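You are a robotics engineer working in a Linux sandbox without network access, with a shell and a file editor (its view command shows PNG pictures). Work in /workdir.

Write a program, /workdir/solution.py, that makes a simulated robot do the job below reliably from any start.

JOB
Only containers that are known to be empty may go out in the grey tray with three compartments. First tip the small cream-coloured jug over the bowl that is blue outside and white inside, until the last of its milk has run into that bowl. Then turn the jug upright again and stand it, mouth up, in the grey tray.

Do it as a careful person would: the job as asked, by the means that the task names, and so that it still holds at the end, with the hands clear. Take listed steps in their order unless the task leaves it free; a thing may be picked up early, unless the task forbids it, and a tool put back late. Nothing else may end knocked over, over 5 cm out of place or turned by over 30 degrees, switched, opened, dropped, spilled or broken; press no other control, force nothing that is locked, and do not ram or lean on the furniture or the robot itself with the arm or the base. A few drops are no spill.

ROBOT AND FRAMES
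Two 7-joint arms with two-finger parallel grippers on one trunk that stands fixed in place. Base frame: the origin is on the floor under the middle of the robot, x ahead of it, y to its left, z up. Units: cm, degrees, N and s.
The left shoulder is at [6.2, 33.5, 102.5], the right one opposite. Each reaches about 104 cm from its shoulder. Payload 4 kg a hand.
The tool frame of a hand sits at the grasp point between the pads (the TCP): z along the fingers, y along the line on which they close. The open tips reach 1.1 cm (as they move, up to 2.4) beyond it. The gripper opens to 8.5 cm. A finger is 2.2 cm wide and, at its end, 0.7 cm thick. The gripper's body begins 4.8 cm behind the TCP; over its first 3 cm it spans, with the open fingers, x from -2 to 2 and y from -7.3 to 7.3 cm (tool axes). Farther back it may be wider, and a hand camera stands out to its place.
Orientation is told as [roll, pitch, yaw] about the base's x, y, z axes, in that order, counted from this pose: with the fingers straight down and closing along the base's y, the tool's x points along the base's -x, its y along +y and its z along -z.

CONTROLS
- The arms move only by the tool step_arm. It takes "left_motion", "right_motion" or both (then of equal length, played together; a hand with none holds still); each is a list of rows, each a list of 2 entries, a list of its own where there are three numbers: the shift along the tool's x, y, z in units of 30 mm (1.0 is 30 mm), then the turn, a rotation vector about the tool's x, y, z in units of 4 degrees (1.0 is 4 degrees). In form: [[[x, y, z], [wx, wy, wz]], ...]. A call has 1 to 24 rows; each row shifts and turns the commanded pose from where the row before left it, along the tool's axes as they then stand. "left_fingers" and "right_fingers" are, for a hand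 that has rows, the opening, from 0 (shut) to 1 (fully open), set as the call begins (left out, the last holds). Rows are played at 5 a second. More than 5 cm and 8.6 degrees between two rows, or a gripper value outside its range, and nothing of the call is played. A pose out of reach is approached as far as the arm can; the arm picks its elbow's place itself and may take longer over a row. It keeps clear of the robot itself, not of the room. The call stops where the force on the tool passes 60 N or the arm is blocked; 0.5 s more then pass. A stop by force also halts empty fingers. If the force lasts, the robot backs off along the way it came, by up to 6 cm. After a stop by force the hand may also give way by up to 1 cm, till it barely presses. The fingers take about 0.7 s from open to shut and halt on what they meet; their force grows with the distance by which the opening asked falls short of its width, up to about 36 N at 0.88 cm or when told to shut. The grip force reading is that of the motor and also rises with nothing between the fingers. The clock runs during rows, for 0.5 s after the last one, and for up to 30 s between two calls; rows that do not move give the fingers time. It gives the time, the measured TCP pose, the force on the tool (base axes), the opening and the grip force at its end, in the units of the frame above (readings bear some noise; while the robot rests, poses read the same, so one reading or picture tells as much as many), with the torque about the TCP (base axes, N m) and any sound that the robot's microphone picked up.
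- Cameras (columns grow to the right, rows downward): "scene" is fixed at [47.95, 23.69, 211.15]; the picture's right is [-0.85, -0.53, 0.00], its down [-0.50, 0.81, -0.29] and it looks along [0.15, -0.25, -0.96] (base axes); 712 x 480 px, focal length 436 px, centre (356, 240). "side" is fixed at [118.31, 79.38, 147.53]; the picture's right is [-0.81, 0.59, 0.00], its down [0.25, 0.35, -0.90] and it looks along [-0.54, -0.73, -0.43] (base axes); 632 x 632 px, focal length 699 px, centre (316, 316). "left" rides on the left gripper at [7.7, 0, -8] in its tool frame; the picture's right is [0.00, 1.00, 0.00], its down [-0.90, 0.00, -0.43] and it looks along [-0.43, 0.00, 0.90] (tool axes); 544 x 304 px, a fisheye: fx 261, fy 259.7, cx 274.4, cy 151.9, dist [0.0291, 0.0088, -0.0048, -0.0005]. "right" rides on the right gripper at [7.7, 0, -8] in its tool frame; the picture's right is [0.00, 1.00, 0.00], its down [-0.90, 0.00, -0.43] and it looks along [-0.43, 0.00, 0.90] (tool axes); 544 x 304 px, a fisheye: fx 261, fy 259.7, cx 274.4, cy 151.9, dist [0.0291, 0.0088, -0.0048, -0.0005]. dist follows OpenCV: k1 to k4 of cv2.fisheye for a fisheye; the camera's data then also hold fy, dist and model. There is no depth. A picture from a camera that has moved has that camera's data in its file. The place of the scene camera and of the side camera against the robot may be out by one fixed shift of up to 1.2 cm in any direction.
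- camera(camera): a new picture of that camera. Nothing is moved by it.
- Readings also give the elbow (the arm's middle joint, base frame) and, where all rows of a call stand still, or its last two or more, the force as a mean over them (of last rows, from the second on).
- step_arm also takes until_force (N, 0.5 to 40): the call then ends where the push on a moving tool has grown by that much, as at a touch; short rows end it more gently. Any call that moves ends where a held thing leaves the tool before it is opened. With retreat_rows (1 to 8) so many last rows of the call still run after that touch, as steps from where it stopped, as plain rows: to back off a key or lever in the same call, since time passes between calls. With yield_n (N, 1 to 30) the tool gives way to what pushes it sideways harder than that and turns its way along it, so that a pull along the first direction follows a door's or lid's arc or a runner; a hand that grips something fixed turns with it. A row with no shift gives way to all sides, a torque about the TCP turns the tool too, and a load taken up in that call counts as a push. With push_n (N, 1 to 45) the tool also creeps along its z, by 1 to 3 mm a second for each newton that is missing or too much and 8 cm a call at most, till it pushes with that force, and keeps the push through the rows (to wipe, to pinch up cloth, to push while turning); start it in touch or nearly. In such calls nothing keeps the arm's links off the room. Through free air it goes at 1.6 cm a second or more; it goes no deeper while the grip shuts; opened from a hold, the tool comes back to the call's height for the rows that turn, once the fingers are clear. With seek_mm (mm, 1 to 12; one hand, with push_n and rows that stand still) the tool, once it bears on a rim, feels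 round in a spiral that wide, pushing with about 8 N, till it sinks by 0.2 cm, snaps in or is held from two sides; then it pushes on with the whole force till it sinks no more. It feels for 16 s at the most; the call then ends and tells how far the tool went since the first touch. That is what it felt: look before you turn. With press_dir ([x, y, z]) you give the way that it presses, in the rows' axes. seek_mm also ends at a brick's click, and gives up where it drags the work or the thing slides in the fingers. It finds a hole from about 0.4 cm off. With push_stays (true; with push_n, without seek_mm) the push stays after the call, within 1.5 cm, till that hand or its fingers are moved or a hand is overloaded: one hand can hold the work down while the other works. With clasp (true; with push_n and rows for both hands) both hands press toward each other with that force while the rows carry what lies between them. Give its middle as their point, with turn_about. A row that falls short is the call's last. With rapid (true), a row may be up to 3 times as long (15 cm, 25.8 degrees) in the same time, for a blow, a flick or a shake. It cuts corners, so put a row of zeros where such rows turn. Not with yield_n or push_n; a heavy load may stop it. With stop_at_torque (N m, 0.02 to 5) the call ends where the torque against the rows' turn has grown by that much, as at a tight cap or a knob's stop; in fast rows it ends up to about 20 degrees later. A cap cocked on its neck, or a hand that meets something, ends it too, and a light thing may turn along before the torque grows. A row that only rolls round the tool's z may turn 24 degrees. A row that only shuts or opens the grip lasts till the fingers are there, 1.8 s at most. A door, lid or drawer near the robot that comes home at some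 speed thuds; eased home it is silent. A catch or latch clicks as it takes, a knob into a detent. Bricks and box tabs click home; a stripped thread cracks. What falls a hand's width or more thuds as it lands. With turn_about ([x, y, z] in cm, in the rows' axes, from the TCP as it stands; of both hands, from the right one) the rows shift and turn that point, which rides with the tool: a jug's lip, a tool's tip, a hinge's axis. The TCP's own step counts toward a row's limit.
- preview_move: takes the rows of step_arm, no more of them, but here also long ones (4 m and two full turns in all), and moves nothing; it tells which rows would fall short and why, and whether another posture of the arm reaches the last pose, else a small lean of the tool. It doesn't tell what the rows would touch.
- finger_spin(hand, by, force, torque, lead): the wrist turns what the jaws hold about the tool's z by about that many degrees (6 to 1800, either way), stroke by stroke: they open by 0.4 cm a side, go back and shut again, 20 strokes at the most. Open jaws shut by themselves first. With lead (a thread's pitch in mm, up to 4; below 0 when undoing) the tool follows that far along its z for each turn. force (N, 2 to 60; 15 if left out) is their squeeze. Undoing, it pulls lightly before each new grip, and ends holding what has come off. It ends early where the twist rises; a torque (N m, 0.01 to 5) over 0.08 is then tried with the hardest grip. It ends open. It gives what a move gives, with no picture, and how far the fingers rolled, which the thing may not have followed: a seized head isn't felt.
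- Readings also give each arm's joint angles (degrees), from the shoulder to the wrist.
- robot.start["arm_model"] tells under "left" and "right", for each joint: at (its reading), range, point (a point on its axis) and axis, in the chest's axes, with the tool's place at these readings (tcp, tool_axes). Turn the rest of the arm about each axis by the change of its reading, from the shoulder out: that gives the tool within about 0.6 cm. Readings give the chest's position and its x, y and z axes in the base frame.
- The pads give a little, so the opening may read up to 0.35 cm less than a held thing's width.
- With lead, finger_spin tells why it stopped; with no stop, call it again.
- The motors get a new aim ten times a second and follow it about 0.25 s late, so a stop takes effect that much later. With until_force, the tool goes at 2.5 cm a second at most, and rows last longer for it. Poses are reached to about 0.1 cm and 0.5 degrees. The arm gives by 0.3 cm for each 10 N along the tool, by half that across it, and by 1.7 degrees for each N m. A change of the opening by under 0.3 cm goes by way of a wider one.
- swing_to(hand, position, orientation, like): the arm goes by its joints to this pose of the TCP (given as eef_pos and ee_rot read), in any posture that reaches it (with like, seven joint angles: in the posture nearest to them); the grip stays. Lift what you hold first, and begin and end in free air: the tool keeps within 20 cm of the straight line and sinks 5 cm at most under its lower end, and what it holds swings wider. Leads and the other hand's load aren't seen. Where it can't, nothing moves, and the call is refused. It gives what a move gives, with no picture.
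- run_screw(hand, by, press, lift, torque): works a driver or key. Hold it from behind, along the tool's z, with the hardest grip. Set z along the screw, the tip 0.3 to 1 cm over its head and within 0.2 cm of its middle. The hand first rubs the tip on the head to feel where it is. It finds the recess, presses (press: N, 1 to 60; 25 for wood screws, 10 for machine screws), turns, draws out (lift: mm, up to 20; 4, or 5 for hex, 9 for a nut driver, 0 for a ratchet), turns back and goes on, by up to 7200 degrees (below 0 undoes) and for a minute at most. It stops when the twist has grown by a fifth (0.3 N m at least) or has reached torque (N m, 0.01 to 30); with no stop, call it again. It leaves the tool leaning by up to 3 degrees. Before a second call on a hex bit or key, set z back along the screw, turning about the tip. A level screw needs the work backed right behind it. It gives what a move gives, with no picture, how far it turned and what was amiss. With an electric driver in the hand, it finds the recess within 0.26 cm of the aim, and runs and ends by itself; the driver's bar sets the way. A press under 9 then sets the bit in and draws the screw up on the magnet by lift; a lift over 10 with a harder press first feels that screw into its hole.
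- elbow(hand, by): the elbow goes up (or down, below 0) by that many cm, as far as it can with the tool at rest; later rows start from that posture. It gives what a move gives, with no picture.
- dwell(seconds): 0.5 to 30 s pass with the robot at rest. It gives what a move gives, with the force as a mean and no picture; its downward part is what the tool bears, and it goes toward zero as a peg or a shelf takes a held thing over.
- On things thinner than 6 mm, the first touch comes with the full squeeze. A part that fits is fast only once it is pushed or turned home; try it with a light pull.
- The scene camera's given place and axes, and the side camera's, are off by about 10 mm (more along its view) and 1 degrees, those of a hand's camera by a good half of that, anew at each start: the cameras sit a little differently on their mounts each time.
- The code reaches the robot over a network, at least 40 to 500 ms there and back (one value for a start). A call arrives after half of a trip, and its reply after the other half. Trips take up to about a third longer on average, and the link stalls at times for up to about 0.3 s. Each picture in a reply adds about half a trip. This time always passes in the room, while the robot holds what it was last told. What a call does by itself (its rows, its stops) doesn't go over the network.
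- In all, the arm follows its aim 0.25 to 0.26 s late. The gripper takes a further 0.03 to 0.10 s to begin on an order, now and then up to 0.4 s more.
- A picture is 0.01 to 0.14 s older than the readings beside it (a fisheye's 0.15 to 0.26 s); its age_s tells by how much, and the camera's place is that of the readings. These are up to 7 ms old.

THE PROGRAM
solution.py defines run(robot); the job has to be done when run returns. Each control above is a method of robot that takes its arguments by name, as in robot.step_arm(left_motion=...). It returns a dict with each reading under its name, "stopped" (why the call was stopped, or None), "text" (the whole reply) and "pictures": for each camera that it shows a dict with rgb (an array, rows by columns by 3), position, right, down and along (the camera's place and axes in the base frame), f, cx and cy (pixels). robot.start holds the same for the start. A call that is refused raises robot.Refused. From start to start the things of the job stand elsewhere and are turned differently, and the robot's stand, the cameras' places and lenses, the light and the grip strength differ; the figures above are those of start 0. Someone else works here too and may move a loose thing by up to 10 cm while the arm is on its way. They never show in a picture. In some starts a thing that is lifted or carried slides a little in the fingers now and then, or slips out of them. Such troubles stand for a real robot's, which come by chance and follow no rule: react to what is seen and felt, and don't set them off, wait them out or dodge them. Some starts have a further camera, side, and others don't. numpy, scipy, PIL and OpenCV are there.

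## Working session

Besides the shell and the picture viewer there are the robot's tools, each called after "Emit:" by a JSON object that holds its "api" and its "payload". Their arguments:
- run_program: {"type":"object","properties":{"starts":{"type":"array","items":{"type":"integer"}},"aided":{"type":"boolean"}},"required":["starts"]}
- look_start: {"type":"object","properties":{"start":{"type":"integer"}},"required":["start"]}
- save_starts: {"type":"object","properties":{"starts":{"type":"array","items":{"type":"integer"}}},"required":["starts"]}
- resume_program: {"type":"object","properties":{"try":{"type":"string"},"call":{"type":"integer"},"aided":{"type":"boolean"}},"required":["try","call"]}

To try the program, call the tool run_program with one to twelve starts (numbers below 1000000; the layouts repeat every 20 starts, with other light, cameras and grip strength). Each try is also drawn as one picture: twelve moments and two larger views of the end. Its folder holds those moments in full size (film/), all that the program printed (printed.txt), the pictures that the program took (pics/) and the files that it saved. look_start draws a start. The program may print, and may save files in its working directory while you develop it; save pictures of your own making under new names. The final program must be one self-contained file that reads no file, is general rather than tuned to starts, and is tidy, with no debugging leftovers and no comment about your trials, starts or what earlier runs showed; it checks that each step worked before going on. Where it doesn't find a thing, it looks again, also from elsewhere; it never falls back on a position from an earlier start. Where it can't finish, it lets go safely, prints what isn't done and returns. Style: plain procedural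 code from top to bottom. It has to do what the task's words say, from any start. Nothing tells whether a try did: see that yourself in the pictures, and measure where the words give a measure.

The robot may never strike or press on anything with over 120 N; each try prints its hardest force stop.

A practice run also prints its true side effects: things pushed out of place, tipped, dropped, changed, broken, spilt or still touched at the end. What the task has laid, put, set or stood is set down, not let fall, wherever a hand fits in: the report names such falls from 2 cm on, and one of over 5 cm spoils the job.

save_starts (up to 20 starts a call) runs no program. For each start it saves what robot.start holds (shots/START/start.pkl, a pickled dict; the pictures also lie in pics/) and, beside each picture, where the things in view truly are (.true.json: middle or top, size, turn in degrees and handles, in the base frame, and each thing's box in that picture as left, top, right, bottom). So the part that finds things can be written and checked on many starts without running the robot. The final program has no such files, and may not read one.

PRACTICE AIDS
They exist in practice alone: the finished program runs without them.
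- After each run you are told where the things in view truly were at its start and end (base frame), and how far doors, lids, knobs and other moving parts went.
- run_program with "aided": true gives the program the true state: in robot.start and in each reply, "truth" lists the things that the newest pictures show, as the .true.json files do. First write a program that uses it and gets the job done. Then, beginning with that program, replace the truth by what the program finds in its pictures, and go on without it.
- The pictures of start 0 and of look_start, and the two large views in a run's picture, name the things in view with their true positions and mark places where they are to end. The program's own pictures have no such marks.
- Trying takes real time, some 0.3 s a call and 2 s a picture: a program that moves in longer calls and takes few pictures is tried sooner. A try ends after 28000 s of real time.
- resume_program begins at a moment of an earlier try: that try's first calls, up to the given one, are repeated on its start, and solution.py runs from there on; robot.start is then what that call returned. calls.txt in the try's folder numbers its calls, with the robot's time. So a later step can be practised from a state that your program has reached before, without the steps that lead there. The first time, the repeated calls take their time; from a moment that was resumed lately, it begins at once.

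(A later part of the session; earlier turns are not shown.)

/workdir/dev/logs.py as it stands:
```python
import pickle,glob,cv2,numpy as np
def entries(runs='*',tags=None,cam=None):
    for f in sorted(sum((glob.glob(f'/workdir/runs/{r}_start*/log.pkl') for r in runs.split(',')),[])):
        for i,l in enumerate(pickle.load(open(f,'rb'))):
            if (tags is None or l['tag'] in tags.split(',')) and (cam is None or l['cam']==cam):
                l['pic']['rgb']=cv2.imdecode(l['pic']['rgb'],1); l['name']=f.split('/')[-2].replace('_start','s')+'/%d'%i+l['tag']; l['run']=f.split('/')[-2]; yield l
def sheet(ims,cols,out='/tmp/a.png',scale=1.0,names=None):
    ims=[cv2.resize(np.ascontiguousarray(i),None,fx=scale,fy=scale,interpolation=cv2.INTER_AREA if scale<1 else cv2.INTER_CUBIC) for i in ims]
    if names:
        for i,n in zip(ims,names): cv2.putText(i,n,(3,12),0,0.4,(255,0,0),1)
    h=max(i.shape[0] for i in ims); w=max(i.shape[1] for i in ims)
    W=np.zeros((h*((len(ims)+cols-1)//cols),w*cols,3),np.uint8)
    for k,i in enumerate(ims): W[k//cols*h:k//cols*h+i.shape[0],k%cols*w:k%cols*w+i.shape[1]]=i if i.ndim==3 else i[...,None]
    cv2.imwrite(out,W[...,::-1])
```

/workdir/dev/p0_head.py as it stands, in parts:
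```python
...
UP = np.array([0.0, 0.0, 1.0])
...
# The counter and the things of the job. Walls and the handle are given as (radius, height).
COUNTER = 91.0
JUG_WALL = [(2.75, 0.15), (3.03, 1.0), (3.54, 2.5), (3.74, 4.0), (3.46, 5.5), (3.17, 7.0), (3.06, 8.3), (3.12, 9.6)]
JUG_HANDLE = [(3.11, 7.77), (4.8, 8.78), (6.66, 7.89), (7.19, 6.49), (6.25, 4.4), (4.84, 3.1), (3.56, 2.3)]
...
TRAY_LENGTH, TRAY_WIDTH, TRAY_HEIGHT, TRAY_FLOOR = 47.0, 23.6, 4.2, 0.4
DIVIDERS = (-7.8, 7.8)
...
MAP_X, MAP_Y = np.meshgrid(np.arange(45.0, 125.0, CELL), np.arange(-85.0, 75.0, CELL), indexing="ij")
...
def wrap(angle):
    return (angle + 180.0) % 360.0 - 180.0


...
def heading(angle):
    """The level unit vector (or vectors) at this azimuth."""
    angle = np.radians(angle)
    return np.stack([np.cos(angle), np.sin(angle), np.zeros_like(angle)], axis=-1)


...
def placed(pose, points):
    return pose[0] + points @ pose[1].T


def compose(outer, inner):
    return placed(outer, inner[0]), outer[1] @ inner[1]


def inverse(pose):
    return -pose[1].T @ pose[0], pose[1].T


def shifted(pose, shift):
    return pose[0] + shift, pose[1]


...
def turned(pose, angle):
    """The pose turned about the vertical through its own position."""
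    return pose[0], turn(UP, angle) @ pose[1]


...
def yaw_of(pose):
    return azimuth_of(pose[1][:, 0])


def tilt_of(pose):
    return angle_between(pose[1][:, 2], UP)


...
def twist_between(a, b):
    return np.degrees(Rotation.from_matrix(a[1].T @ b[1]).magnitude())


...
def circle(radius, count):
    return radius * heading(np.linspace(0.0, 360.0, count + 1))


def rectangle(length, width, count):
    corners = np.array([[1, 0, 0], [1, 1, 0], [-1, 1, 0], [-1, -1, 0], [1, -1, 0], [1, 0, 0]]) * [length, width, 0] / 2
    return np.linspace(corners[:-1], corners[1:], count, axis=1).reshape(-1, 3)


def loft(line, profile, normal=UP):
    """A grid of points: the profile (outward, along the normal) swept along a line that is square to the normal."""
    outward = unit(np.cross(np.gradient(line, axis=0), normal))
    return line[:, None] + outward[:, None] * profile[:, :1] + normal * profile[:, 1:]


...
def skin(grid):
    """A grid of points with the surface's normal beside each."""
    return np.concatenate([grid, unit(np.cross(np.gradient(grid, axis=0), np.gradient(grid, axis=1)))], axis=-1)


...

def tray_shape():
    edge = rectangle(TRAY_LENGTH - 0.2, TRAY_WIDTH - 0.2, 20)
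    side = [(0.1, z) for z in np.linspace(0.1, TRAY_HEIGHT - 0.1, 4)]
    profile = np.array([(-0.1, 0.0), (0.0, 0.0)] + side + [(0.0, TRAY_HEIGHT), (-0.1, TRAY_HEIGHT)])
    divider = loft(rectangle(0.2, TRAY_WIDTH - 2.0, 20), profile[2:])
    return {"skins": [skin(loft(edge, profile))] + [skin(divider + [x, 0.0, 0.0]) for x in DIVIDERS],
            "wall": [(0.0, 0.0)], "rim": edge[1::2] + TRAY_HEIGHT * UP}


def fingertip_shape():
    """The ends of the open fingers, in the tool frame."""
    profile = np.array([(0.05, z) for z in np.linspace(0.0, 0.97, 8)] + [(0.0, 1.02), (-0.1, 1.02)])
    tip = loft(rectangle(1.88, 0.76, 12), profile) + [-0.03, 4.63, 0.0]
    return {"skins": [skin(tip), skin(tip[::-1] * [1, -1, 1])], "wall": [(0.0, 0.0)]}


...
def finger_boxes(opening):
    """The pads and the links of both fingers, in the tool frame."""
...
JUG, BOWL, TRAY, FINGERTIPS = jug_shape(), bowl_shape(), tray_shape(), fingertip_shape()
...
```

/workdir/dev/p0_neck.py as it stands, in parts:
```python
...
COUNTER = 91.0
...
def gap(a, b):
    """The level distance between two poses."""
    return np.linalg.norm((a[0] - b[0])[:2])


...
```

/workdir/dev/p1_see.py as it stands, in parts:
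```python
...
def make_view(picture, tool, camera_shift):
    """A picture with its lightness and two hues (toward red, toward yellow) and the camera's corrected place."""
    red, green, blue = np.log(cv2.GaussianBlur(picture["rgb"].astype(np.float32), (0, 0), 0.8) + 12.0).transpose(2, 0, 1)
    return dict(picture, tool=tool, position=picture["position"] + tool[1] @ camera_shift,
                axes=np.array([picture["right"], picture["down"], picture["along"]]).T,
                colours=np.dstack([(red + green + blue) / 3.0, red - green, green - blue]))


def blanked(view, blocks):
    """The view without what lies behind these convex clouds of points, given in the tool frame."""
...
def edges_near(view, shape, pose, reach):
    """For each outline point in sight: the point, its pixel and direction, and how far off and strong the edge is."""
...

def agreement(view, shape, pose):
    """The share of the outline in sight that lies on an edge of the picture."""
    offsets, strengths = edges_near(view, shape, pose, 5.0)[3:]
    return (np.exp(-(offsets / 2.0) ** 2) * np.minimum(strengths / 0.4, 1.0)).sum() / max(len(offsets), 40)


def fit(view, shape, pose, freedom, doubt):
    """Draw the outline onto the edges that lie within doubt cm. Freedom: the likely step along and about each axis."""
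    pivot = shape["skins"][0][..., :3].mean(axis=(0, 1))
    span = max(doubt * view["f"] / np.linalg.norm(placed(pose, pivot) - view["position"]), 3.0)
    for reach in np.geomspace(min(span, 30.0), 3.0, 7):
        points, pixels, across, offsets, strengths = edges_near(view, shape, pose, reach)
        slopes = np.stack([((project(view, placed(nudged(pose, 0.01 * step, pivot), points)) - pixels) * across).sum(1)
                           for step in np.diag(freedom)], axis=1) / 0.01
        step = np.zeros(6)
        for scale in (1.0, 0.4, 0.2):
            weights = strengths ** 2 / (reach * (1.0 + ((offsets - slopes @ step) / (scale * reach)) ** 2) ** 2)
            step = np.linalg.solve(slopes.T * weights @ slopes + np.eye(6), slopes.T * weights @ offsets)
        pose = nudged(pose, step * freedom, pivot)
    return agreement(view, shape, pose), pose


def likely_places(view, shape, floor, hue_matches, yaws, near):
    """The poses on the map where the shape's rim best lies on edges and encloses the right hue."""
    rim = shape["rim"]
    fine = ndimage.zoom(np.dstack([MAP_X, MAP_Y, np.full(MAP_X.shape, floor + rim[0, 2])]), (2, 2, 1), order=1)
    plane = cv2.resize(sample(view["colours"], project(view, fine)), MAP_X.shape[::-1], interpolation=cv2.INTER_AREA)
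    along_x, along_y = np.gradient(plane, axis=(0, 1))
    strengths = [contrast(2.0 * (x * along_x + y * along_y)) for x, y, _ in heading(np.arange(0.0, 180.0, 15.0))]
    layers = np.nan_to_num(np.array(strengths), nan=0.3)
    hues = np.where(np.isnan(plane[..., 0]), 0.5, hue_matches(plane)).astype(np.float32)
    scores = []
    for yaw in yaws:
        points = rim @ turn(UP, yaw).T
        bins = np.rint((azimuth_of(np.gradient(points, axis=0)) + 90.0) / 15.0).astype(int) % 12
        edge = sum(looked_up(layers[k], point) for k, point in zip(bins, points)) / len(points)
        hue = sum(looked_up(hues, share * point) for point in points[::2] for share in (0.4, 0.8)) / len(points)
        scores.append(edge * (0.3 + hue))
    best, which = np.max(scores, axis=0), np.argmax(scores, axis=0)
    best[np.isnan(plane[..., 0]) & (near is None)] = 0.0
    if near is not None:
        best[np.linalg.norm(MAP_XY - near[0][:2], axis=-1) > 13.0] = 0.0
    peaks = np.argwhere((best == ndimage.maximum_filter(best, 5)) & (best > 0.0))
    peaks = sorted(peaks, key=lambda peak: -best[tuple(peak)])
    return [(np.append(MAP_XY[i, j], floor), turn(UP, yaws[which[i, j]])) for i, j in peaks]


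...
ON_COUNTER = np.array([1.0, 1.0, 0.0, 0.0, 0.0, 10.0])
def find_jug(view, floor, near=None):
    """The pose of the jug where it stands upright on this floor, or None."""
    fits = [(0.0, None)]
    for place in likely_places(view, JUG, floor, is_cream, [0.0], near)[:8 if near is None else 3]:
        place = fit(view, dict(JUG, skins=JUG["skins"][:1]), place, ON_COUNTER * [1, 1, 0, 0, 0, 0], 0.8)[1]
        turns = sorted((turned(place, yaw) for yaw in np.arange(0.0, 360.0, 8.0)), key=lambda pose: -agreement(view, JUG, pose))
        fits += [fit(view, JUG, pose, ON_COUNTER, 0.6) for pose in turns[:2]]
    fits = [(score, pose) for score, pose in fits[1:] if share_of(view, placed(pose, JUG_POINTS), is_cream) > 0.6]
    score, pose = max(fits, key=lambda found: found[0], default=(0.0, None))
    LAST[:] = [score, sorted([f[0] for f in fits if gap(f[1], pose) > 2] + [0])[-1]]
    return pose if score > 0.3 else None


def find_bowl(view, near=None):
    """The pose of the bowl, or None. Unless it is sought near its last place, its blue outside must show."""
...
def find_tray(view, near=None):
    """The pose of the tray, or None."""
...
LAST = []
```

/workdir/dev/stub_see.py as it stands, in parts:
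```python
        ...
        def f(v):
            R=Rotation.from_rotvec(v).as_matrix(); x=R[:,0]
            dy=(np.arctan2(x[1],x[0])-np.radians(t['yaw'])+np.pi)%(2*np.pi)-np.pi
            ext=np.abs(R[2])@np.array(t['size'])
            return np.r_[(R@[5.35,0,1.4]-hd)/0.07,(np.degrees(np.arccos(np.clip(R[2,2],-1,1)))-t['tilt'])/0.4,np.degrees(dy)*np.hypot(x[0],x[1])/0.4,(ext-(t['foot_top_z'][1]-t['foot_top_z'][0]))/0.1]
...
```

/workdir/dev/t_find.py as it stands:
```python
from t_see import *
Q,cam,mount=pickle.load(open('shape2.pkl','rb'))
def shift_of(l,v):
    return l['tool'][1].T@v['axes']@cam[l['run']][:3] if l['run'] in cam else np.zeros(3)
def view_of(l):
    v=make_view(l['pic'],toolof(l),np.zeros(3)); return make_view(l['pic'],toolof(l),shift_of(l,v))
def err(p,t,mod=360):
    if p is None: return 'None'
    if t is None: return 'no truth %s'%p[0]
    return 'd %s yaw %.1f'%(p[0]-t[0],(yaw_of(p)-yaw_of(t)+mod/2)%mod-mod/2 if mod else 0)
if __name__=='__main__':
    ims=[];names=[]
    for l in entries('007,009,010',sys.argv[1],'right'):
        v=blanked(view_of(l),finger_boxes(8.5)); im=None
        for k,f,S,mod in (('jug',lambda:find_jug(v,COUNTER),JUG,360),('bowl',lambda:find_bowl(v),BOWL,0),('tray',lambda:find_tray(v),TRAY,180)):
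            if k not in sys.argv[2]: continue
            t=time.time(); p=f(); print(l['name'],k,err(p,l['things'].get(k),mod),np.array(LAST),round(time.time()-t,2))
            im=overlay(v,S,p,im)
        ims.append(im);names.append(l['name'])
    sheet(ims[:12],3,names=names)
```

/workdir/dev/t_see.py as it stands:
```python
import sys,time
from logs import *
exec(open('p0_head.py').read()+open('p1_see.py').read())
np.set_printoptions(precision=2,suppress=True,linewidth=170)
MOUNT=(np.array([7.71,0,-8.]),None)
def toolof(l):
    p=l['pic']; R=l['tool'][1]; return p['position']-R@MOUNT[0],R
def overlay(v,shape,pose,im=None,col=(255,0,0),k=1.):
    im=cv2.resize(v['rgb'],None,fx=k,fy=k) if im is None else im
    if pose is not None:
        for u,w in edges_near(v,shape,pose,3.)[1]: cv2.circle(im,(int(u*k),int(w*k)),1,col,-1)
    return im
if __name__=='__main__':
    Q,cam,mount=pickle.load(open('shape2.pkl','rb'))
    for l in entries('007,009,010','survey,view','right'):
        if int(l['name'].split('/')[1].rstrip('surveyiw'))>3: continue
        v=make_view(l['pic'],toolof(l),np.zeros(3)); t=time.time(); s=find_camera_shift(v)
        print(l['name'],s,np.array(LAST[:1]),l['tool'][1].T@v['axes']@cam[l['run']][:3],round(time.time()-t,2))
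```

```bash
cd /workdir/dev; cat > t_near.py <<'EOF'
from t_find import *
rng=np.random.default_rng(0)
def off(p): 
    return shifted(p,heading(rng.uniform(0,360))*rng.uniform(0,10))
ims=[];names=[]
def jug_blocks(held): return [placed(held,g[...,:3].reshape(-1,3)) for g in JUG['skins']]
mode=sys.argv[1]
if mode=='jug':
  for l in entries('007,009,010','view,pre,off,out,end','right'):
    T=l['things']['jug']
    if tilt_of(T)>2: continue
    v=blanked(view_of(l),finger_boxes(8.5)); t=time.time(); p=find_jug(v,T[0][2],off(T)); print(l['name'],err(p,T),np.array(LAST),round(time.time()-t,1))
    if p is None or gap(p,T)>0.4 or abs(wrap(yaw_of(p)-yaw_of(T)))>3: ims.append(overlay(v,JUG,p)); names.append(l['name'])
if mode=='bowl':
  for l in entries('009,010','dry,view,end','right'):
    if 'bowl' not in l['things']: continue
    T=l['things']['bowl']; B=finger_boxes(l['width'])+(jug_blocks(compose(inverse(toolof(l)),l['things']['jug'])) if l['tag']=='dry' else [])
    v=blanked(view_of(l),B); t=time.time(); p=find_bowl(v,off(T)); print(l['name'],err(p,T,0),np.array(LAST),round(time.time()-t,1))
    if l['tag']=='dry' or p is None or gap(p,T)>1: ims.append(overlay(v,BOWL,p)); names.append(l['name'])
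if mode=='tray':
  for l in list(entries('007,009,010',None,'left'))+list(entries('009,010','view,survey','right')):
    if 'tray' not in l['things']: continue
    T=l['things']['tray']; v=make_view(l['pic'],l['tool'],np.zeros(3)) if l['cam']=='left' else blanked(view_of(l),finger_boxes(8.5))
    t=time.time(); p=find_tray(v,off(T)); print(l['name'],l['cam'],err(p,T,180),np.array(LAST),round(time.time()-t,1))
    if p is None or gap(p,T)>1.3: ims.append(overlay(v,TRAY,p)); names.append(l['name'])
if ims: sheet(ims[:12],3,names=names,out='/tmp/%s.png'%mode)
EOF
python t_near.py jug > /tmp/j.txt & (python t_near.py bowl; python t_near.py tray); wait; cat /tmp/j.txt
```

```text
009s11/3view d [-0.02 -0.39  0.  ] yaw 0.0 [0.82 0.  ] 0.4
009s11/5view d [-0.26 -0.61  0.  ] yaw 0.0 [0.79 0.53] 0.4
009s11/13dry d [ 0.12 -0.26  0.  ] yaw 0.0 [0.47 0.34] 0.4
009s11/23end None [0. 0.] 0.5
009s9/3view d [-0.11  0.46  0.  ] yaw 0.0 [0.86 0.  ] 0.3
009s9/11dry d [0.22 0.13 0.  ] yaw 0.0 [0.46 0.  ] 0.3
009s9/21end None [0. 0.] 0.5
010s10/3view d [ 0.02 -0.45  0.  ] yaw 0.0 [0.92 0.18] 0.4
010s10/10dry d [-0.22  0.05  0.  ] yaw 0.0 [0.49 0.  ] 0.3
010s10/20end None [0. 0.] 0.3
010s11/3view d [-0.   -0.43  0.  ] yaw 0.0 [0.87 0.  ] 0.4
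010s11/7view None [0. 0.] 0.5
010s11/14dry d [-0.17 -0.04  0.  ] yaw 0.0 [0.49 0.32] 0.4
010s11/24end None [0. 0.] 0.4
010s12/3view d [-0.2  0.2  0. ] yaw 0.0 [0.94 0.  ] 0.4
010s12/10dry d [0.13 0.04 0.  ] yaw 0.0 [0.77 0.25] 0.3
010s12/20end None [0. 0.] 0.4
010s18/3view d [-0.   -0.03  0.  ] yaw 0.0 [0.95 0.34] 0.3
010s18/7view d [ 0.01 -0.13  0.  ] yaw 0.0 [0.95 0.3 ] 0.3
010s18/14dry d [ 0.04 -0.04  0.  ] yaw 0.0 [0.42 0.  ] 0.3
010s18/24end None [0. 0.] 0.5
010s2/3view d [0.04 0.11 0.  ] yaw 0.0 [0.84 0.28] 0.4
010s2/10dry d [0.1  0.04 0.  ] yaw 0.0 [0.47 0.  ] 0.4
010s2/20end d [0.03 0.16 0.  ] yaw 0.0 [0.87 0.41] 0.4
010s5/3view d [-0.36  0.38  0.  ] yaw 0.0 [0.8 0. ] 0.4
010s5/10dry d [-0.04  0.03  0.  ] yaw 0.0 [0.49 0.26] 0.4
010s5/20end None [0. 0.] 0.4
007s0/2survey left d [-0.1   0.67  0.  ] yaw 0.6 [0.58 0.45] 1.5
007s0/9beside left d [-0.21  0.74  0.  ] yaw 0.2 [0.59 0.46] 1.4
007s1/2survey left d [-0.   -0.01  0.  ] yaw -0.4 [0.54 0.36] 1.5
007s1/9beside left d [ 0.03 -0.01  0.  ] yaw -0.3 [0.53 0.4 ] 1.4
007s1/15totray left d [ 0.06 -0.01  0.  ] yaw -0.3 [0.55 0.36] 1.1
007s11/2survey left d [0.89 0.93 0.  ] yaw -0.1 [0.67 0.4 ] 1.3
007s11/25beside left d [0.89 0.91 0.  ] yaw -0.2 [0.69 0.  ] 1.4
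007s11/34beside left d [0.91 0.9  0.  ] yaw -0.2 [0.69 0.  ] 1.3
007s11/40totray left d [0.84 0.89 0.  ] yaw -0.3 [0.67 0.43] 1.4
007s2/2survey left d [1.26 0.39 0.  ] yaw -0.2 [0.72 0.59] 1.1
007s2/11beside left d [1.54 0.39 0.  ] yaw -0.3 [0.73 0.62] 1.3
007s2/17totray left d [1.35 0.44 0.  ] yaw -0.4 [0.74 0.59] 1.2
009s11/2survey left d [0.98 0.9  0.  ] yaw -0.2 [0.71 0.5 ] 1.2
009s11/12bowl left d [0.85 0.93 0.  ] yaw -0.2 [0.72 0.  ] 1.2
009s11/17totray left d [1.14 0.91 0.  ] yaw -0.1 [0.69 0.46] 1.2
009s9/2survey left d [0.91 0.67 0.  ] yaw -0.0 [0.69 0.46] 1.2
009s9/10bowl left d [0.91 0.68 0.  ] yaw -0.0 [0.71 0.  ] 1.3
009s9/15totray left d [1.03 0.68 0.  ] yaw -0.2 [0.71 0.  ] 1.3
010s10/2survey left d [ 0.04 -0.5   0.  ] yaw 0.0 [0.64 0.51] 1.3
010s10/11dry left d [ 0.13 -0.5   0.  ] yaw 0.1 [0.64 0.5 ] 1.3
010s11/2survey left d [0.97 0.96 0.  ] yaw -0.2 [0.7 0.5] 1.3
010s11/15dry left d [0.88 0.97 0.  ] yaw -0.2 [0.68 0.49] 1.3
010s12/2survey left d [-2.06  0.93  0.  ] yaw -0.2 [0.51 0.39] 1.4
010s12/11dry left d [-2.05  0.9   0.  ] yaw -0.2 [0.51 0.42] 1.4
010s18/2survey left d [-0.71  0.29  0.  ] yaw -0.1 [0.55 0.47] 1.3
010s18/15dry left d [-0.65  0.27  0.  ] yaw -0.1 [0.55 0.46] 1.2
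010s2/2survey left d [1.41 0.44 0.  ] yaw 0.0 [0.78 0.6 ] 1.4
010s2/11dry left d [1.62 0.41 0.  ] yaw -0.5 [0.79 0.65] 1.4
010s5/2survey left d [ 0.61 -0.14  0.  ] yaw 0.2 [0.65 0.48] 1.3
010s5/11dry left d [ 0.57 -0.15  0.  ] yaw 0.3 [0.66 0.5 ] 1.3
009s11/0survey right d [-0.33 -1.41  0.  ] yaw 0.1 [0.61 0.  ] 1.1
009s11/3view right d [ 0.01 -1.21  0.  ] yaw -0.3 [0.7 0. ] 1.4
009s11/5view right d [-12.09   0.13   0.  ] yaw -89.0 [0.83 0.77] 1.4
009s9/0survey right d [-0.28  0.52  0.  ] yaw 0.2 [0.63 0.  ] 1.2
009s9/3view right d [ 0.59 -0.    0.  ] yaw 1.7 [0.69 0.6 ] 1.1
010s10/0survey right d [-0.29 -1.05  0.  ] yaw -0.6 [0.71 0.46] 1.1
010s10/3view right d [ 1.05 -0.85  0.  ] yaw -0.4 [0.64 0.31] 1.1
010s11/0survey right d [-0.34 -1.36  0.  ] yaw -0.0 [0.61 0.  ] 1.2
010s11/3view right d [ 0.01 -1.19  0.  ] yaw -0.4 [0.69 0.49] 1.3
010s11/7view right d [ 0.3  -1.55  0.  ] yaw -0.3 [0.67 0.  ] 1.4
010s12/0survey right d [0.92 0.17 0.  ] yaw -0.2 [0.65 0.52] 1.1
010s12/3view right d [1.58 0.1  0.  ] yaw -0.4 [0.58 0.49] 1.3
010s18/0survey right d [ 0.18 -0.05  0.  ] yaw 0.3 [0.71 0.46] 1.4
010s18/3view right d [1.22 0.07 0.  ] yaw 0.5 [0.71 0.49] 1.4
010s18/7view right d [ 0.95 -0.04  0.  ] yaw -1.0 [0.64 0.57] 1.2
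010s2/0survey right d [0.18 0.07 0.  ] yaw -0.3 [0.6  0.48] 1.3
010s2/3view right d [1.03 0.03 0.  ] yaw -0.1 [0.74 0.65] 1.3
010s5/0survey right d [-0.16 -0.54  0.  ] yaw -0.6 [0.66 0.45] 1.5
010s5/3view right d [0.9  0.23 0.  ] yaw -0.3 [0.62 0.  ] 1.4
007s0/3view d [ 0.04 -0.07  0.  ] yaw 0.7 [0.74 0.36] 1.1
007s0/4pre d [ 0.02 -0.07  0.  ] yaw -0.0 [0.78 0.35] 1.2
007s1/3view d [ 0.13 -0.4   0.  ] yaw -0.8 [0.73 0.46] 1.2
007s1/4pre d [ 0.17 -0.31  0.  ] yaw -0.5 [0.71 0.41] 1.2
007s11/3view d [-0.21 -0.3   0.  ] yaw -0.3 [0.78 0.  ] 1.1
007s11/5view d [-0.21 -0.34  0.  ] yaw -0.3 [0.83 0.  ] 1.1
007s11/7view d [ 0.07 -0.04  0.  ] yaw 0.6 [0.72 0.44] 1.1
007s11/8pre d [ 0.06 -0.03  0.  ] yaw -0.3 [0.76 0.  ] 1.2
007s11/13view d [ 0.06 -0.13  0.  ] yaw 0.3 [0.85 0.34] 1.2
007s11/14pre d [ 0.12 -0.07  0.  ] yaw -0.6 [0.81 0.31] 1.3
007s11/19view d [-0.01 -0.08  0.  ] yaw 1.0 [0.8  0.36] 0.9
007s11/20pre d [0.06 0.02 0.  ] yaw 0.2 [0.81 0.35] 1.2
007s11/28view d [ 0.09 -0.17  0.  ] yaw 0.4 [0.8  0.33] 1.2
007s11/29pre d [ 0.14 -0.07  0.  ] yaw -0.2 [0.78 0.  ] 1.2
007s2/3view d [ 0.04 -0.21  0.  ] yaw -0.1 [0.84 0.42] 1.3
007s2/5view d [ 0.11 -0.16  0.  ] yaw -0.2 [0.79 0.5 ] 1.2
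007s2/6pre d [ 0.11 -0.1   0.  ] yaw 0.2 [0.76 0.37] 1.1
009s11/3view d [-0.23 -0.27  0.  ] yaw 0.0 [0.8 0. ] 1.2
009s11/5view d [-0.23 -0.41  0.  ] yaw -1.1 [0.81 0.52] 1.1
009s11/6pre d [-0.16 -0.34  0.  ] yaw -0.2 [0.82 0.  ] 1.1
009s11/22out d [ 0.02 -0.33  0.  ] yaw 0.1 [0.86 0.34] 1.3
009s11/23end d [-0.08 -0.58  0.  ] yaw -0.5 [0.87 0.35] 1.1
009s9/3view d [-0.15  0.37  0.  ] yaw 0.3 [0.89 0.39] 1.1
009s9/4pre d [-0.12  0.33  0.  ] yaw -0.8 [0.83 0.38] 1.1
009s9/20out d [-0.25  0.25  0.  ] yaw -133.4 [0.69 0.38] 1.1
009s9/21end d [-0.42  0.39  0.  ] yaw -0.2 [0.84 0.42] 1.0
010s10/3view d [-0.04 -0.28  0.  ] yaw 1.0 [0.77 0.41] 1.1
010s10/4pre d [-0.1 -0.1  0. ] yaw 159.5 [0.62 0.39] 0.8
010s10/19out d [-0.21 -0.07  0.  ] yaw -1.9 [0.75 0.34] 1.1
010s10/20end d [-0.19 -0.25  0.  ] yaw 0.2 [0.77 0.  ] 1.1
010s11/3view d [-0.22 -0.27  0.  ] yaw -0.0 [0.77 0.  ] 1.2
010s11/4pre d [-0.31 -0.27  0.  ] yaw -100.6 [0.58 0.36] 1.1
010s11/6off d [-0.32 -0.05  0.  ] yaw 13.2 [0.7  0.49] 1.1
010s11/7view d [-0.05 -0.23  0.  ] yaw 0.6 [0.77 0.49] 1.2
010s11/8pre d [-0.1  -0.31  0.  ] yaw -0.6 [0.77 0.36] 1.0
010s11/23out d [-0.25 -0.06  0.  ] yaw -1.6 [0.82 0.24] 1.0
010s11/24end d [-0.13 -0.26  0.  ] yaw 0.1 [0.82 0.35] 1.1
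010s12/3view d [ 0.16 -0.11  0.  ] yaw -0.4 [0.8  0.38] 1.2
010s12/4pre d [-0.07 -0.11  0.  ] yaw 0.5 [0.78 0.28] 1.2
010s12/19out d [ 0.15 -0.15  0.  ] yaw -0.1 [0.78 0.33] 1.1
010s12/20end d [ 0.05 -0.    0.  ] yaw -1.0 [0.83 0.47] 1.1
010s18/3view d [ 0.09 -0.1   0.  ] yaw 162.6 [0.72 0.45] 1.2
010s18/4pre d [ 0.14 -0.1   0.  ] yaw -85.1 [0.63 0.39] 1.2
010s18/6off d [ 0.17 -0.13  0.  ] yaw -1.6 [0.75 0.47] 1.1
010s18/7view d [ 0.12 -0.22  0.  ] yaw -1.1 [0.79 0.44] 1.2
010s18/8pre d [ 0.04 -0.21  0.  ] yaw -13.1 [0.66 0.33] 1.0
010s18/23out d [ 0.1  -0.17  0.  ] yaw -12.1 [0.65 0.41] 1.1
010s18/24end d [ 0.2  -0.14  0.  ] yaw -0.7 [0.75 0.  ] 1.1
010s2/3view d [ 0.01 -0.13  0.  ] yaw -0.1 [0.81 0.45] 1.1
010s2/4pre d [-0.08 -0.24  0.  ] yaw 0.0 [0.79 0.  ] 1.2
010s2/19out d [ 0.06 -0.13  0.  ] yaw 59.1 [0.63 0.35] 1.2
010s2/20end d [0.1  0.12 0.  ] yaw -0.6 [0.78 0.  ] 1.0
010s5/3view d [-0.27  0.14  0.  ] yaw -0.6 [0.84 0.41] 1.1
010s5/4pre d [-0.34  0.13  0.  ] yaw 0.4 [0.76 0.36] 1.2
010s5/19out d [-0.13 -0.22  0.  ] yaw 78.0 [0.69 0.35] 1.1
010s5/20end d [-0.17 -0.18  0.  ] yaw -1.3 [0.83 0.41] 1.2
```

```bash
cd /workdir/dev; python - <<'EOF'
s=open('p0_head.py').read()
old=s[s.index("def tray_shape():"):s.index("def fingertip_shape")]
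new='''def tray_shape():
    edge = rectangle(TRAY_LENGTH - 0.2, TRAY_WIDTH - 0.2, 20)
    profile = np.array([(-0.1, 0.0), (0.0, 0.0)] + [(0.1, z) for z in np.linspace(0.1, TRAY_HEIGHT - 0.1, 4)]
                       + [(0.0, TRAY_HEIGHT), (-0.1, TRAY_HEIGHT)])
    ridge = circle(0.15, 6)[:4, :2] + [0.0, TRAY_HEIGHT - 0.15]
    dividers = [loft(np.linspace([x, -11.0, 0.0], [x, 11.0, 0.0], 20), ridge) for x in DIVIDERS]
    return {"skins": [skin(grid) for grid in [loft(edge, profile)] + dividers], "wall": [(0.0, 0.0)],
            "rim": edge[1::2] + TRAY_HEIGHT * UP}


'''
s=s.replace(old,new).replace("COUNTER = 91.0\n","COUNTER, COUNTER_FRONT = 91.0, 62.0\n")
open('p0_head.py','w').write(s)
s=open('p1_see.py').read()
old=s[s.index("def agreement("):s.index("def fit(")]
new='''def evidence(view, shape, pose, slack=2.0):
    """Each outline point in sight counts for the pose if an edge lies within slack pixels of it, else against it."""
    offsets, strengths = edges_near(view, shape, pose, 2.5 * slack)[3:]
    return (np.exp(-(offsets / slack) ** 2) * np.minimum(strengths / 0.4, 1.0) - 0.4).sum()


def pixels_per_cm(view, position):
    return view["f"] / np.linalg.norm(position - view["position"])


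'''
s=s.replace(old,new).replace("agreement(","evidence(")
s=s.replace('''    span = max(doubt * view["f"] / np.linalg.norm(placed(pose, pivot) - view["position"]), 3.0)
    for reach in np.geomspace(min(span, 30.0), 3.0, 7):''','''    for reach in np.geomspace(np.clip(doubt * pixels_per_cm(view, placed(pose, pivot)), 3.0, 30.0), 3.0, 7):''')
s=s.replace('''    best[np.isnan(plane[..., 0]) & (near is None)] = 0.0
''','''    best[(MAP_X < COUNTER_FRONT) | (np.isnan(plane[..., 0]) & (near is None))] = 0.0
''')
old=s[s.index("        turns = sorted("):s.index("    fits = [(score, pose) for score, pose in fits[1:]")]
new='''        slack = max(0.25 * pixels_per_cm(view, place[0]), 2.0)
        scores = np.array([evidence(view, JUG, turned(place, yaw), slack) for yaw in yaws])
        peaks = np.where(scores == ndimage.maximum_filter1d(scores, 5, mode="wrap"), scores, -np.inf)
        fits += [fit(view, JUG, turned(place, yaw), ON_COUNTER, 0.6) for yaw in yaws[np.argsort(peaks)[-3:]]]
'''
s=s.replace(old,new).replace("    fits = [(0.0, None)]\n","    fits, yaws = [], np.arange(0.0, 360.0, 6.0)\n").replace("in fits[1:]","in fits")
s=s.replace("return pose if score > 0.3 else None","return pose if score > 0 else None")
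s=s.replace('''    LAST[:] = [score, sorted([f[0] for f in fits if gap(f[1], pose) > 2] + [0])[-1]]
    return pose if score > 0 else None


def find_bowl''','''    LAST[:] = [score, sorted([f[0] for f in fits if gap(f[1], pose) > 2] + [-99])[-1], sorted([f[0] for f in fits if gap(f[1], pose) < 2 and twist_between(f[1],pose)>6] + [-99])[-1]]
    return pose if score > 0 else None


def find_bowl''').replace("+ [0])[-1]]","+ [-99])[-1]]")
open('p1_see.py','w').write(s)
EOF
sed -i 's/precision=2/precision=1/' t_see.py
python t_near.py jug > /tmp/j.txt & (python t_near.py bowl; python t_near.py tray) > /tmp/b.txt; wait; sed 's/ 0. \]/]/; s/  */ /g' /tmp/b.txt /tmp/j.txt
```

```text
009s11/3view d [-0. -0.4 ] yaw 0.0 [ 18.1 -99. ] 0.3
009s11/5view d [-0.3 -0.6 ] yaw 0.0 [ 67.4 -99. ] 0.3
009s11/13dry d [ 0.1 -0.3 ] yaw 0.0 [11.1 3.5] 0.2
009s11/23end None [ 0. -99.] 0.4
009s9/3view d [-0.1 0.5 ] yaw 0.0 [ 80.2 -99. ] 0.3
009s9/11dry d [0.2 0.1] yaw 0.0 [ 10.7 -99. ] 0.4
009s9/21end None [ 0. -99.] 0.4
010s10/3view d [ 0. -0.5 ] yaw 0.0 [25.5 -0.1] 0.4
010s10/10dry d [-0.2 0. ] yaw 0.0 [ 11.7 -99. ] 0.4
010s10/20end None [ 0. -99.] 0.4
010s11/3view d [-0. -0.4 ] yaw 0.0 [ 19.1 -99. ] 0.4
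010s11/7view None [ 0. -99.] 0.4
010s11/14dry d [-0.2 -0. ] yaw 0.0 [11.6 2. ] 0.3
010s11/24end None [ 0. -99.] 0.4
010s12/3view d [-0.2 0.2 ] yaw 0.0 [ 22. -99.] 0.4
010s12/10dry d [0.1 0. ] yaw 0.0 [17.8 -6.3] 0.4
010s12/20end None [ 0. -99.] 0.3
010s18/3view d [-0. -0. 0.] yaw 0.0 [25.9 -3.6] 0.2
010s18/7view d [ 0. -0.1 ] yaw 0.0 [23.5 -7.1] 0.2
010s18/14dry d [ 0. -0. 0.] yaw 0.0 [ 9.9 -99. ] 0.2
010s18/24end None [ 0. -99.] 0.4
010s2/3view d [0. 0.1] yaw 0.0 [ 50.8 -19. ] 0.4
010s2/10dry d [0.1 0. ] yaw 0.0 [ 10.8 -99. ] 0.4
010s2/20end d [0. 0.2] yaw 0.0 [83.2 1.7] 0.3
010s5/3view d [-0.4 0.4 ] yaw 0.0 [ 69.2 -99. ] 0.4
010s5/10dry d [-0. 0. 0.] yaw 0.0 [11.7 -6.5] 0.4
010s5/20end None [ 0. -99.] 0.5
007s0/2survey left d [-0.3 0.6 ] yaw 0.3 [38. 12.8] 1.2
007s0/9beside left d [-0.3 0.7 ] yaw 0.3 [39.6 13. ] 1.0
007s1/2survey left d [ 0. -0. 0.] yaw -0.3 [ 29.1 -99. ] 1.3
007s1/9beside left d [-0.1 -0. ] yaw -0.2 [29.3 5.2] 1.3
007s1/15totray left d [-0. -0. 0.] yaw -0.3 [28. 4.6] 1.1
007s11/2survey left d [0. 0.9] yaw -0.0 [ 51.4 -15.4] 1.1
007s11/25beside left d [0. 0.9] yaw -0.1 [ 52.5 -99. ] 1.0
007s11/34beside left d [0. 0.9] yaw -0.0 [ 52.8 -99. ] 0.9
007s11/40totray left d [0. 0.9] yaw 0.1 [52.5 9.9] 1.1
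007s2/2survey left d [1.4 0.4] yaw -0.2 [73.4 46. ] 1.3
007s2/11beside left d [1.3 0.4] yaw -0.2 [74.1 45.6] 1.2
007s2/17totray left d [1.3 0.4] yaw -0.0 [74.5 44.4] 1.3
009s11/2survey left d [0.1 0.9] yaw 0.0 [49.1 25.3] 1.2
009s11/12bowl left d [0.1 1. ] yaw 0.1 [50.2 -1.8] 1.0
009s11/17totray left d [0. 0.9] yaw 0.0 [49.9 20. ] 1.3
009s9/2survey left d [0.4 0.7] yaw -0.1 [58.7 22.2] 1.5
009s9/10bowl left d [0.4 0.7] yaw -0.1 [ 60. -99.] 1.4
009s9/15totray left d [0.4 0.7] yaw -0.1 [ 60. -99.] 1.4
010s10/2survey left d [ 0.1 -0.5 ] yaw 0.4 [44.5 23.8] 0.8
010s10/11dry left d [ 0.1 -0.5 ] yaw 0.4 [45.7 23.3] 1.1
010s11/2survey left d [0. 1. 0.] yaw 0.0 [53.3 27.3] 1.4
010s11/15dry left d [0. 1. 0.] yaw 0.0 [53. 22.1] 1.2
010s12/2survey left d [-2. 0.9 ] yaw -0.0 [ 35.2 -99. ] 1.3
010s12/11dry left d [-2. 0.9 ] yaw -0.1 [ 31.3 -99. ] 1.0
010s18/2survey left d [-0.7 0.3 ] yaw 0.1 [34.6 12.6] 1.0
010s18/15dry left d [-0.7 0.2 ] yaw 0.0 [34.4 10.1] 1.4
010s2/2survey left d [1.4 0.4] yaw -0.1 [74.6 33.8] 1.4
010s2/11dry left d [1.4 0.4] yaw -0.1 [75.6 48.8] 1.4
010s5/2survey left d [ 0.7 -0.2 ] yaw 0.5 [43.5 26. ] 0.9
010s5/11dry left d [ 0.7 -0.2 ] yaw 0.5 [43.5 22.7] 1.2
009s11/0survey right d [-0.4 -1.4 ] yaw 0.1 [ 54. -99.] 1.4
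009s11/3view right d [-0. -1.1 ] yaw -0.4 [ 49.1 -99. ] 1.4
009s11/5view right d [-12.1 0.1 ] yaw -89.0 [18.1 17.8] 1.3
009s9/0survey right d [-0.4 0.6 ] yaw 0.3 [ 72. -99.] 0.9
009s9/3view right d [-0.3 0.4 ] yaw 0.1 [27.7 25.1] 1.1
010s10/0survey right d [-0.5 -1. ] yaw -0.3 [67.2 24.3] 1.5
010s10/3view right d [ 0.6 -0.8 ] yaw -1.4 [28.7 7.9] 1.3
010s11/0survey right d [-0.3 -1.4 ] yaw -0.0 [ 53.4 -99. ] 1.3
010s11/3view right d [ 0. -0.3 ] yaw -0.1 [40.7 16.8] 1.0
010s11/7view right d [ 0.2 -1.7 ] yaw -0.2 [ 42. -99.] 1.4
010s12/0survey right d [0.5 0.2] yaw -0.3 [63.4 20.3] 1.3
010s12/3view right d [0.6 0.1] yaw -0.4 [32.9 14.7] 1.3
010s18/0survey right d [-0. -0. 0.] yaw 0.0 [82.5 26.8] 1.3
010s18/3view right d [0.1 0. ] yaw -0.1 [42.8 33.7] 0.9
010s18/7view right d [ 0.1 -0. ] yaw 0.1 [42.7 26.1] 1.2
010s2/0survey right d [-0. 0.1 ] yaw -0.4 [56.2 32. ] 1.4
010s2/3view right d [ 0.2 -5. ] yaw -0.3 [21.8 20.2] 1.3
010s5/0survey right d [-0.3 -0.1 ] yaw -0.8 [59.1 30.1] 1.3
010s5/3view right d [0. 0.2] yaw -0.6 [ 17.2 -99. ] 0.9
007s0/3view d [ 0. -0.1 ] yaw 0.7 [83.6 -9.6 57.1] 1.3
007s0/4pre d [ 0. -0.1 ] yaw -0.0 [ 89.4 -16.8 63.8] 1.6
007s1/3view d [ 0.1 -0.4 ] yaw -0.8 [79.9 13.9 63.1] 1.6
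007s1/4pre d [ 0.2 -0.3 ] yaw -0.5 [72.1 -0.4 57.5] 1.7
007s11/3view d [-0.2 -0.3 ] yaw -0.2 [ 96.5 -99. 73.9] 1.3
007s11/5view d [-0.2 -0.3 ] yaw -0.3 [108. -2. 69.5] 1.5
007s11/7view d [ 0.1 -0. ] yaw 0.6 [75.4 10.6 52.4] 1.5
007s11/8pre d [ 0.1 -0. ] yaw -0.3 [ 83.1 -99. 59.3] 1.7
007s11/13view d [ 0.1 -0.1 ] yaw 0.2 [108.7 -10.2 76. ] 1.2
007s11/14pre d [ 0.1 -0.1 ] yaw -0.6 [ 99.8 -20.2 68.7] 1.5
007s11/19view d [-0. -0.1 ] yaw 0.9 [ 97.5 -12.5 74.4] 1.4
007s11/20pre d [0.1 0. ] yaw 0.2 [96.5 -3.4 71.8] 1.4
007s11/28view d [ 0.1 -0.2 ] yaw 0.5 [100. -15.1 83.9] 1.3
007s11/29pre d [ 0.1 -0.1 ] yaw -0.2 [ 81.8 -99. 65.4] 1.1
007s2/3view d [ 0. -0.2 ] yaw -0.1 [109.7 10.2 92.7] 1.3
007s2/5view d [ 0.1 -0.2 ] yaw -0.3 [94.7 15.5 74.4] 1.2
007s2/6pre d [ 0.1 -0.1 ] yaw 0.2 [84.4 -2.6 59.2] 1.4
009s11/3view d [-0.2 -0.3 ] yaw -0.0 [97.4 -3. 71.5] 1.4
009s11/5view d [-0.2 -0.4 ] yaw -1.0 [99.1 27.1 65.2] 1.4
009s11/6pre d [-0.2 -0.3 ] yaw -0.2 [ 96.3 -99. 64.8] 1.3
009s11/22out d [ 0. -0.3 ] yaw 0.1 [104.4 -11.7 72. ] 1.7
009s11/23end d [-0.1 -0.6 ] yaw -0.5 [117.3 -4.7 75.6] 1.5
009s9/3view d [-0.2 0.4 ] yaw 0.3 [119.2 -1.4 79.5] 1.6
009s9/4pre d [-0.1 0.3 ] yaw -0.8 [100.4 -4.8 63.4] 1.3
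009s9/20out d [-0.2 0.2 ] yaw -1.2 [94.2 -4.4 68.5] 1.5
009s9/21end d [-0.4 0.4 ] yaw -0.1 [108.6 6.7 67.9] 1.4
010s10/3view d [-0. -0.3 ] yaw 1.0 [91.9 0.8 51.6] 1.4
010s10/4pre d [-0.1 -0.1 ] yaw -0.5 [90.3 -2.1 53.9] 1.3
010s10/19out d [-0.2 -0.1 ] yaw -1.9 [ 83.3 -14.2 62.7] 1.5
010s10/20end d [-0.2 -0.3 ] yaw 0.1 [ 90. -99. 60.2] 1.5
010s11/3view d [-0.2 -0.3 ] yaw -0.1 [ 94.2 -99. 70.5] 1.6
010s11/4pre d [-0.3 -0.3 ] yaw -0.4 [60.1 8.4 42. ] 1.4
010s11/6off d [-0.3 -0.1 ] yaw 0.9 [91.5 23.5 69.5] 1.4
010s11/7view d [-0.1 -0.2 ] yaw 0.6 [90. 15.6 57.1] 1.4
010s11/8pre d [-0.1 -0.3 ] yaw -0.6 [ 86.5 -10.3 62.8] 1.5
010s11/23out d [-0.3 -0.1 ] yaw -1.6 [96.1 -4.2 58.8] 1.3
010s11/24end d [-0.1 -0.3 ] yaw 0.0 [103.1 0. 60.2] 1.1
010s12/3view d [ 0.2 -0.1 ] yaw -0.3 [100. -3.6 66.5] 1.7
010s12/4pre d [-0.1 -0.1 ] yaw 0.5 [ 86. -16.9 61.6] 1.7
010s12/19out d [ 0.1 -0.1 ] yaw -0.1 [ 85.4 -13.6 60.5] 1.4
010s12/20end d [ 0. -0. 0.] yaw -1.0 [106.5 18.1 74.4] 1.1
010s18/3view d [ 0.1 -0.1 ] yaw 143.2 [81. 12.8 79.8] 1.6
010s18/4pre d [ 0.1 -0.1 ] yaw 0.4 [64.8 -1. 49.8] 1.6
010s18/6off d [ 0.2 -0.1 ] yaw -1.5 [84.2 3.9 64.1] 1.4
010s18/7view d [ 0.1 -0.2 ] yaw -1.1 [96.3 10.7 55.6] 1.0
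010s18/8pre d [ 0. -0.2 ] yaw 0.3 [ 92.9 -13.4 58.7] 1.5
010s18/23out d [ 0.1 -0.2 ] yaw 0.4 [84.9 -1. 54.2] 1.6
010s18/24end d [ 0.2 -0.1 ] yaw -0.8 [ 85.7 -14.5 52.2] 1.5
010s2/3view d [ 0. -0.1 ] yaw -0.0 [100.9 11.3 71.5] 1.2
010s2/4pre d [-0.1 -0.2 ] yaw -0.0 [92.2 -9.2 60.3] 1.5
010s2/19out d [ 0.1 -0.1 ] yaw 0.3 [ 86.9 -11.7 57.1] 1.5
010s2/20end d [0.1 0.1] yaw -0.6 [ 95.7 -11.8 60.8] 1.4
010s5/3view d [-0.3 0.1 ] yaw -0.6 [109.6 6.4 72.4] 1.3
010s5/4pre d [-0.3 0.1 ] yaw 0.4 [80.2 -3.4 63.8] 1.3
010s5/19out d [-0.1 -0.2 ] yaw -0.6 [ 86.8 -11.1 62.3] 1.4
010s5/20end d [-0.2 -0.2 ] yaw -1.3 [106.8 7.5 75. ] 1.2
```

```bash
cd /workdir/dev; python - <<'EOF'
from t_find import *
ims=[]
for l in entries('010','view,survey','right'):
    v=blanked(view_of(l),finger_boxes(8.5))
    if l['name']=='010s18/3view':
        T=l['things']['jug']; p=find_jug(v,COUNTER,T)
        ims.append(overlay(v,JUG,p,overlay(v,JUG,T,col=(0,255,0),k=3.),k=3.)[100:650,450:1250])
        ims.append(cv2.resize(v['rgb'],None,fx=3,fy=3)[100:650,450:1250])
    if l['name'] in('010s11/0survey','010s11/7view'):
        T=l['things']['tray']; p=find_tray(v,T)
        ims.append(overlay(v,TRAY,p,overlay(v,TRAY,T,col=(0,255,0),k=3.),k=3.)[50:600,:800])
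sheet(ims,2)
EOF
```

```text
(no output)
```

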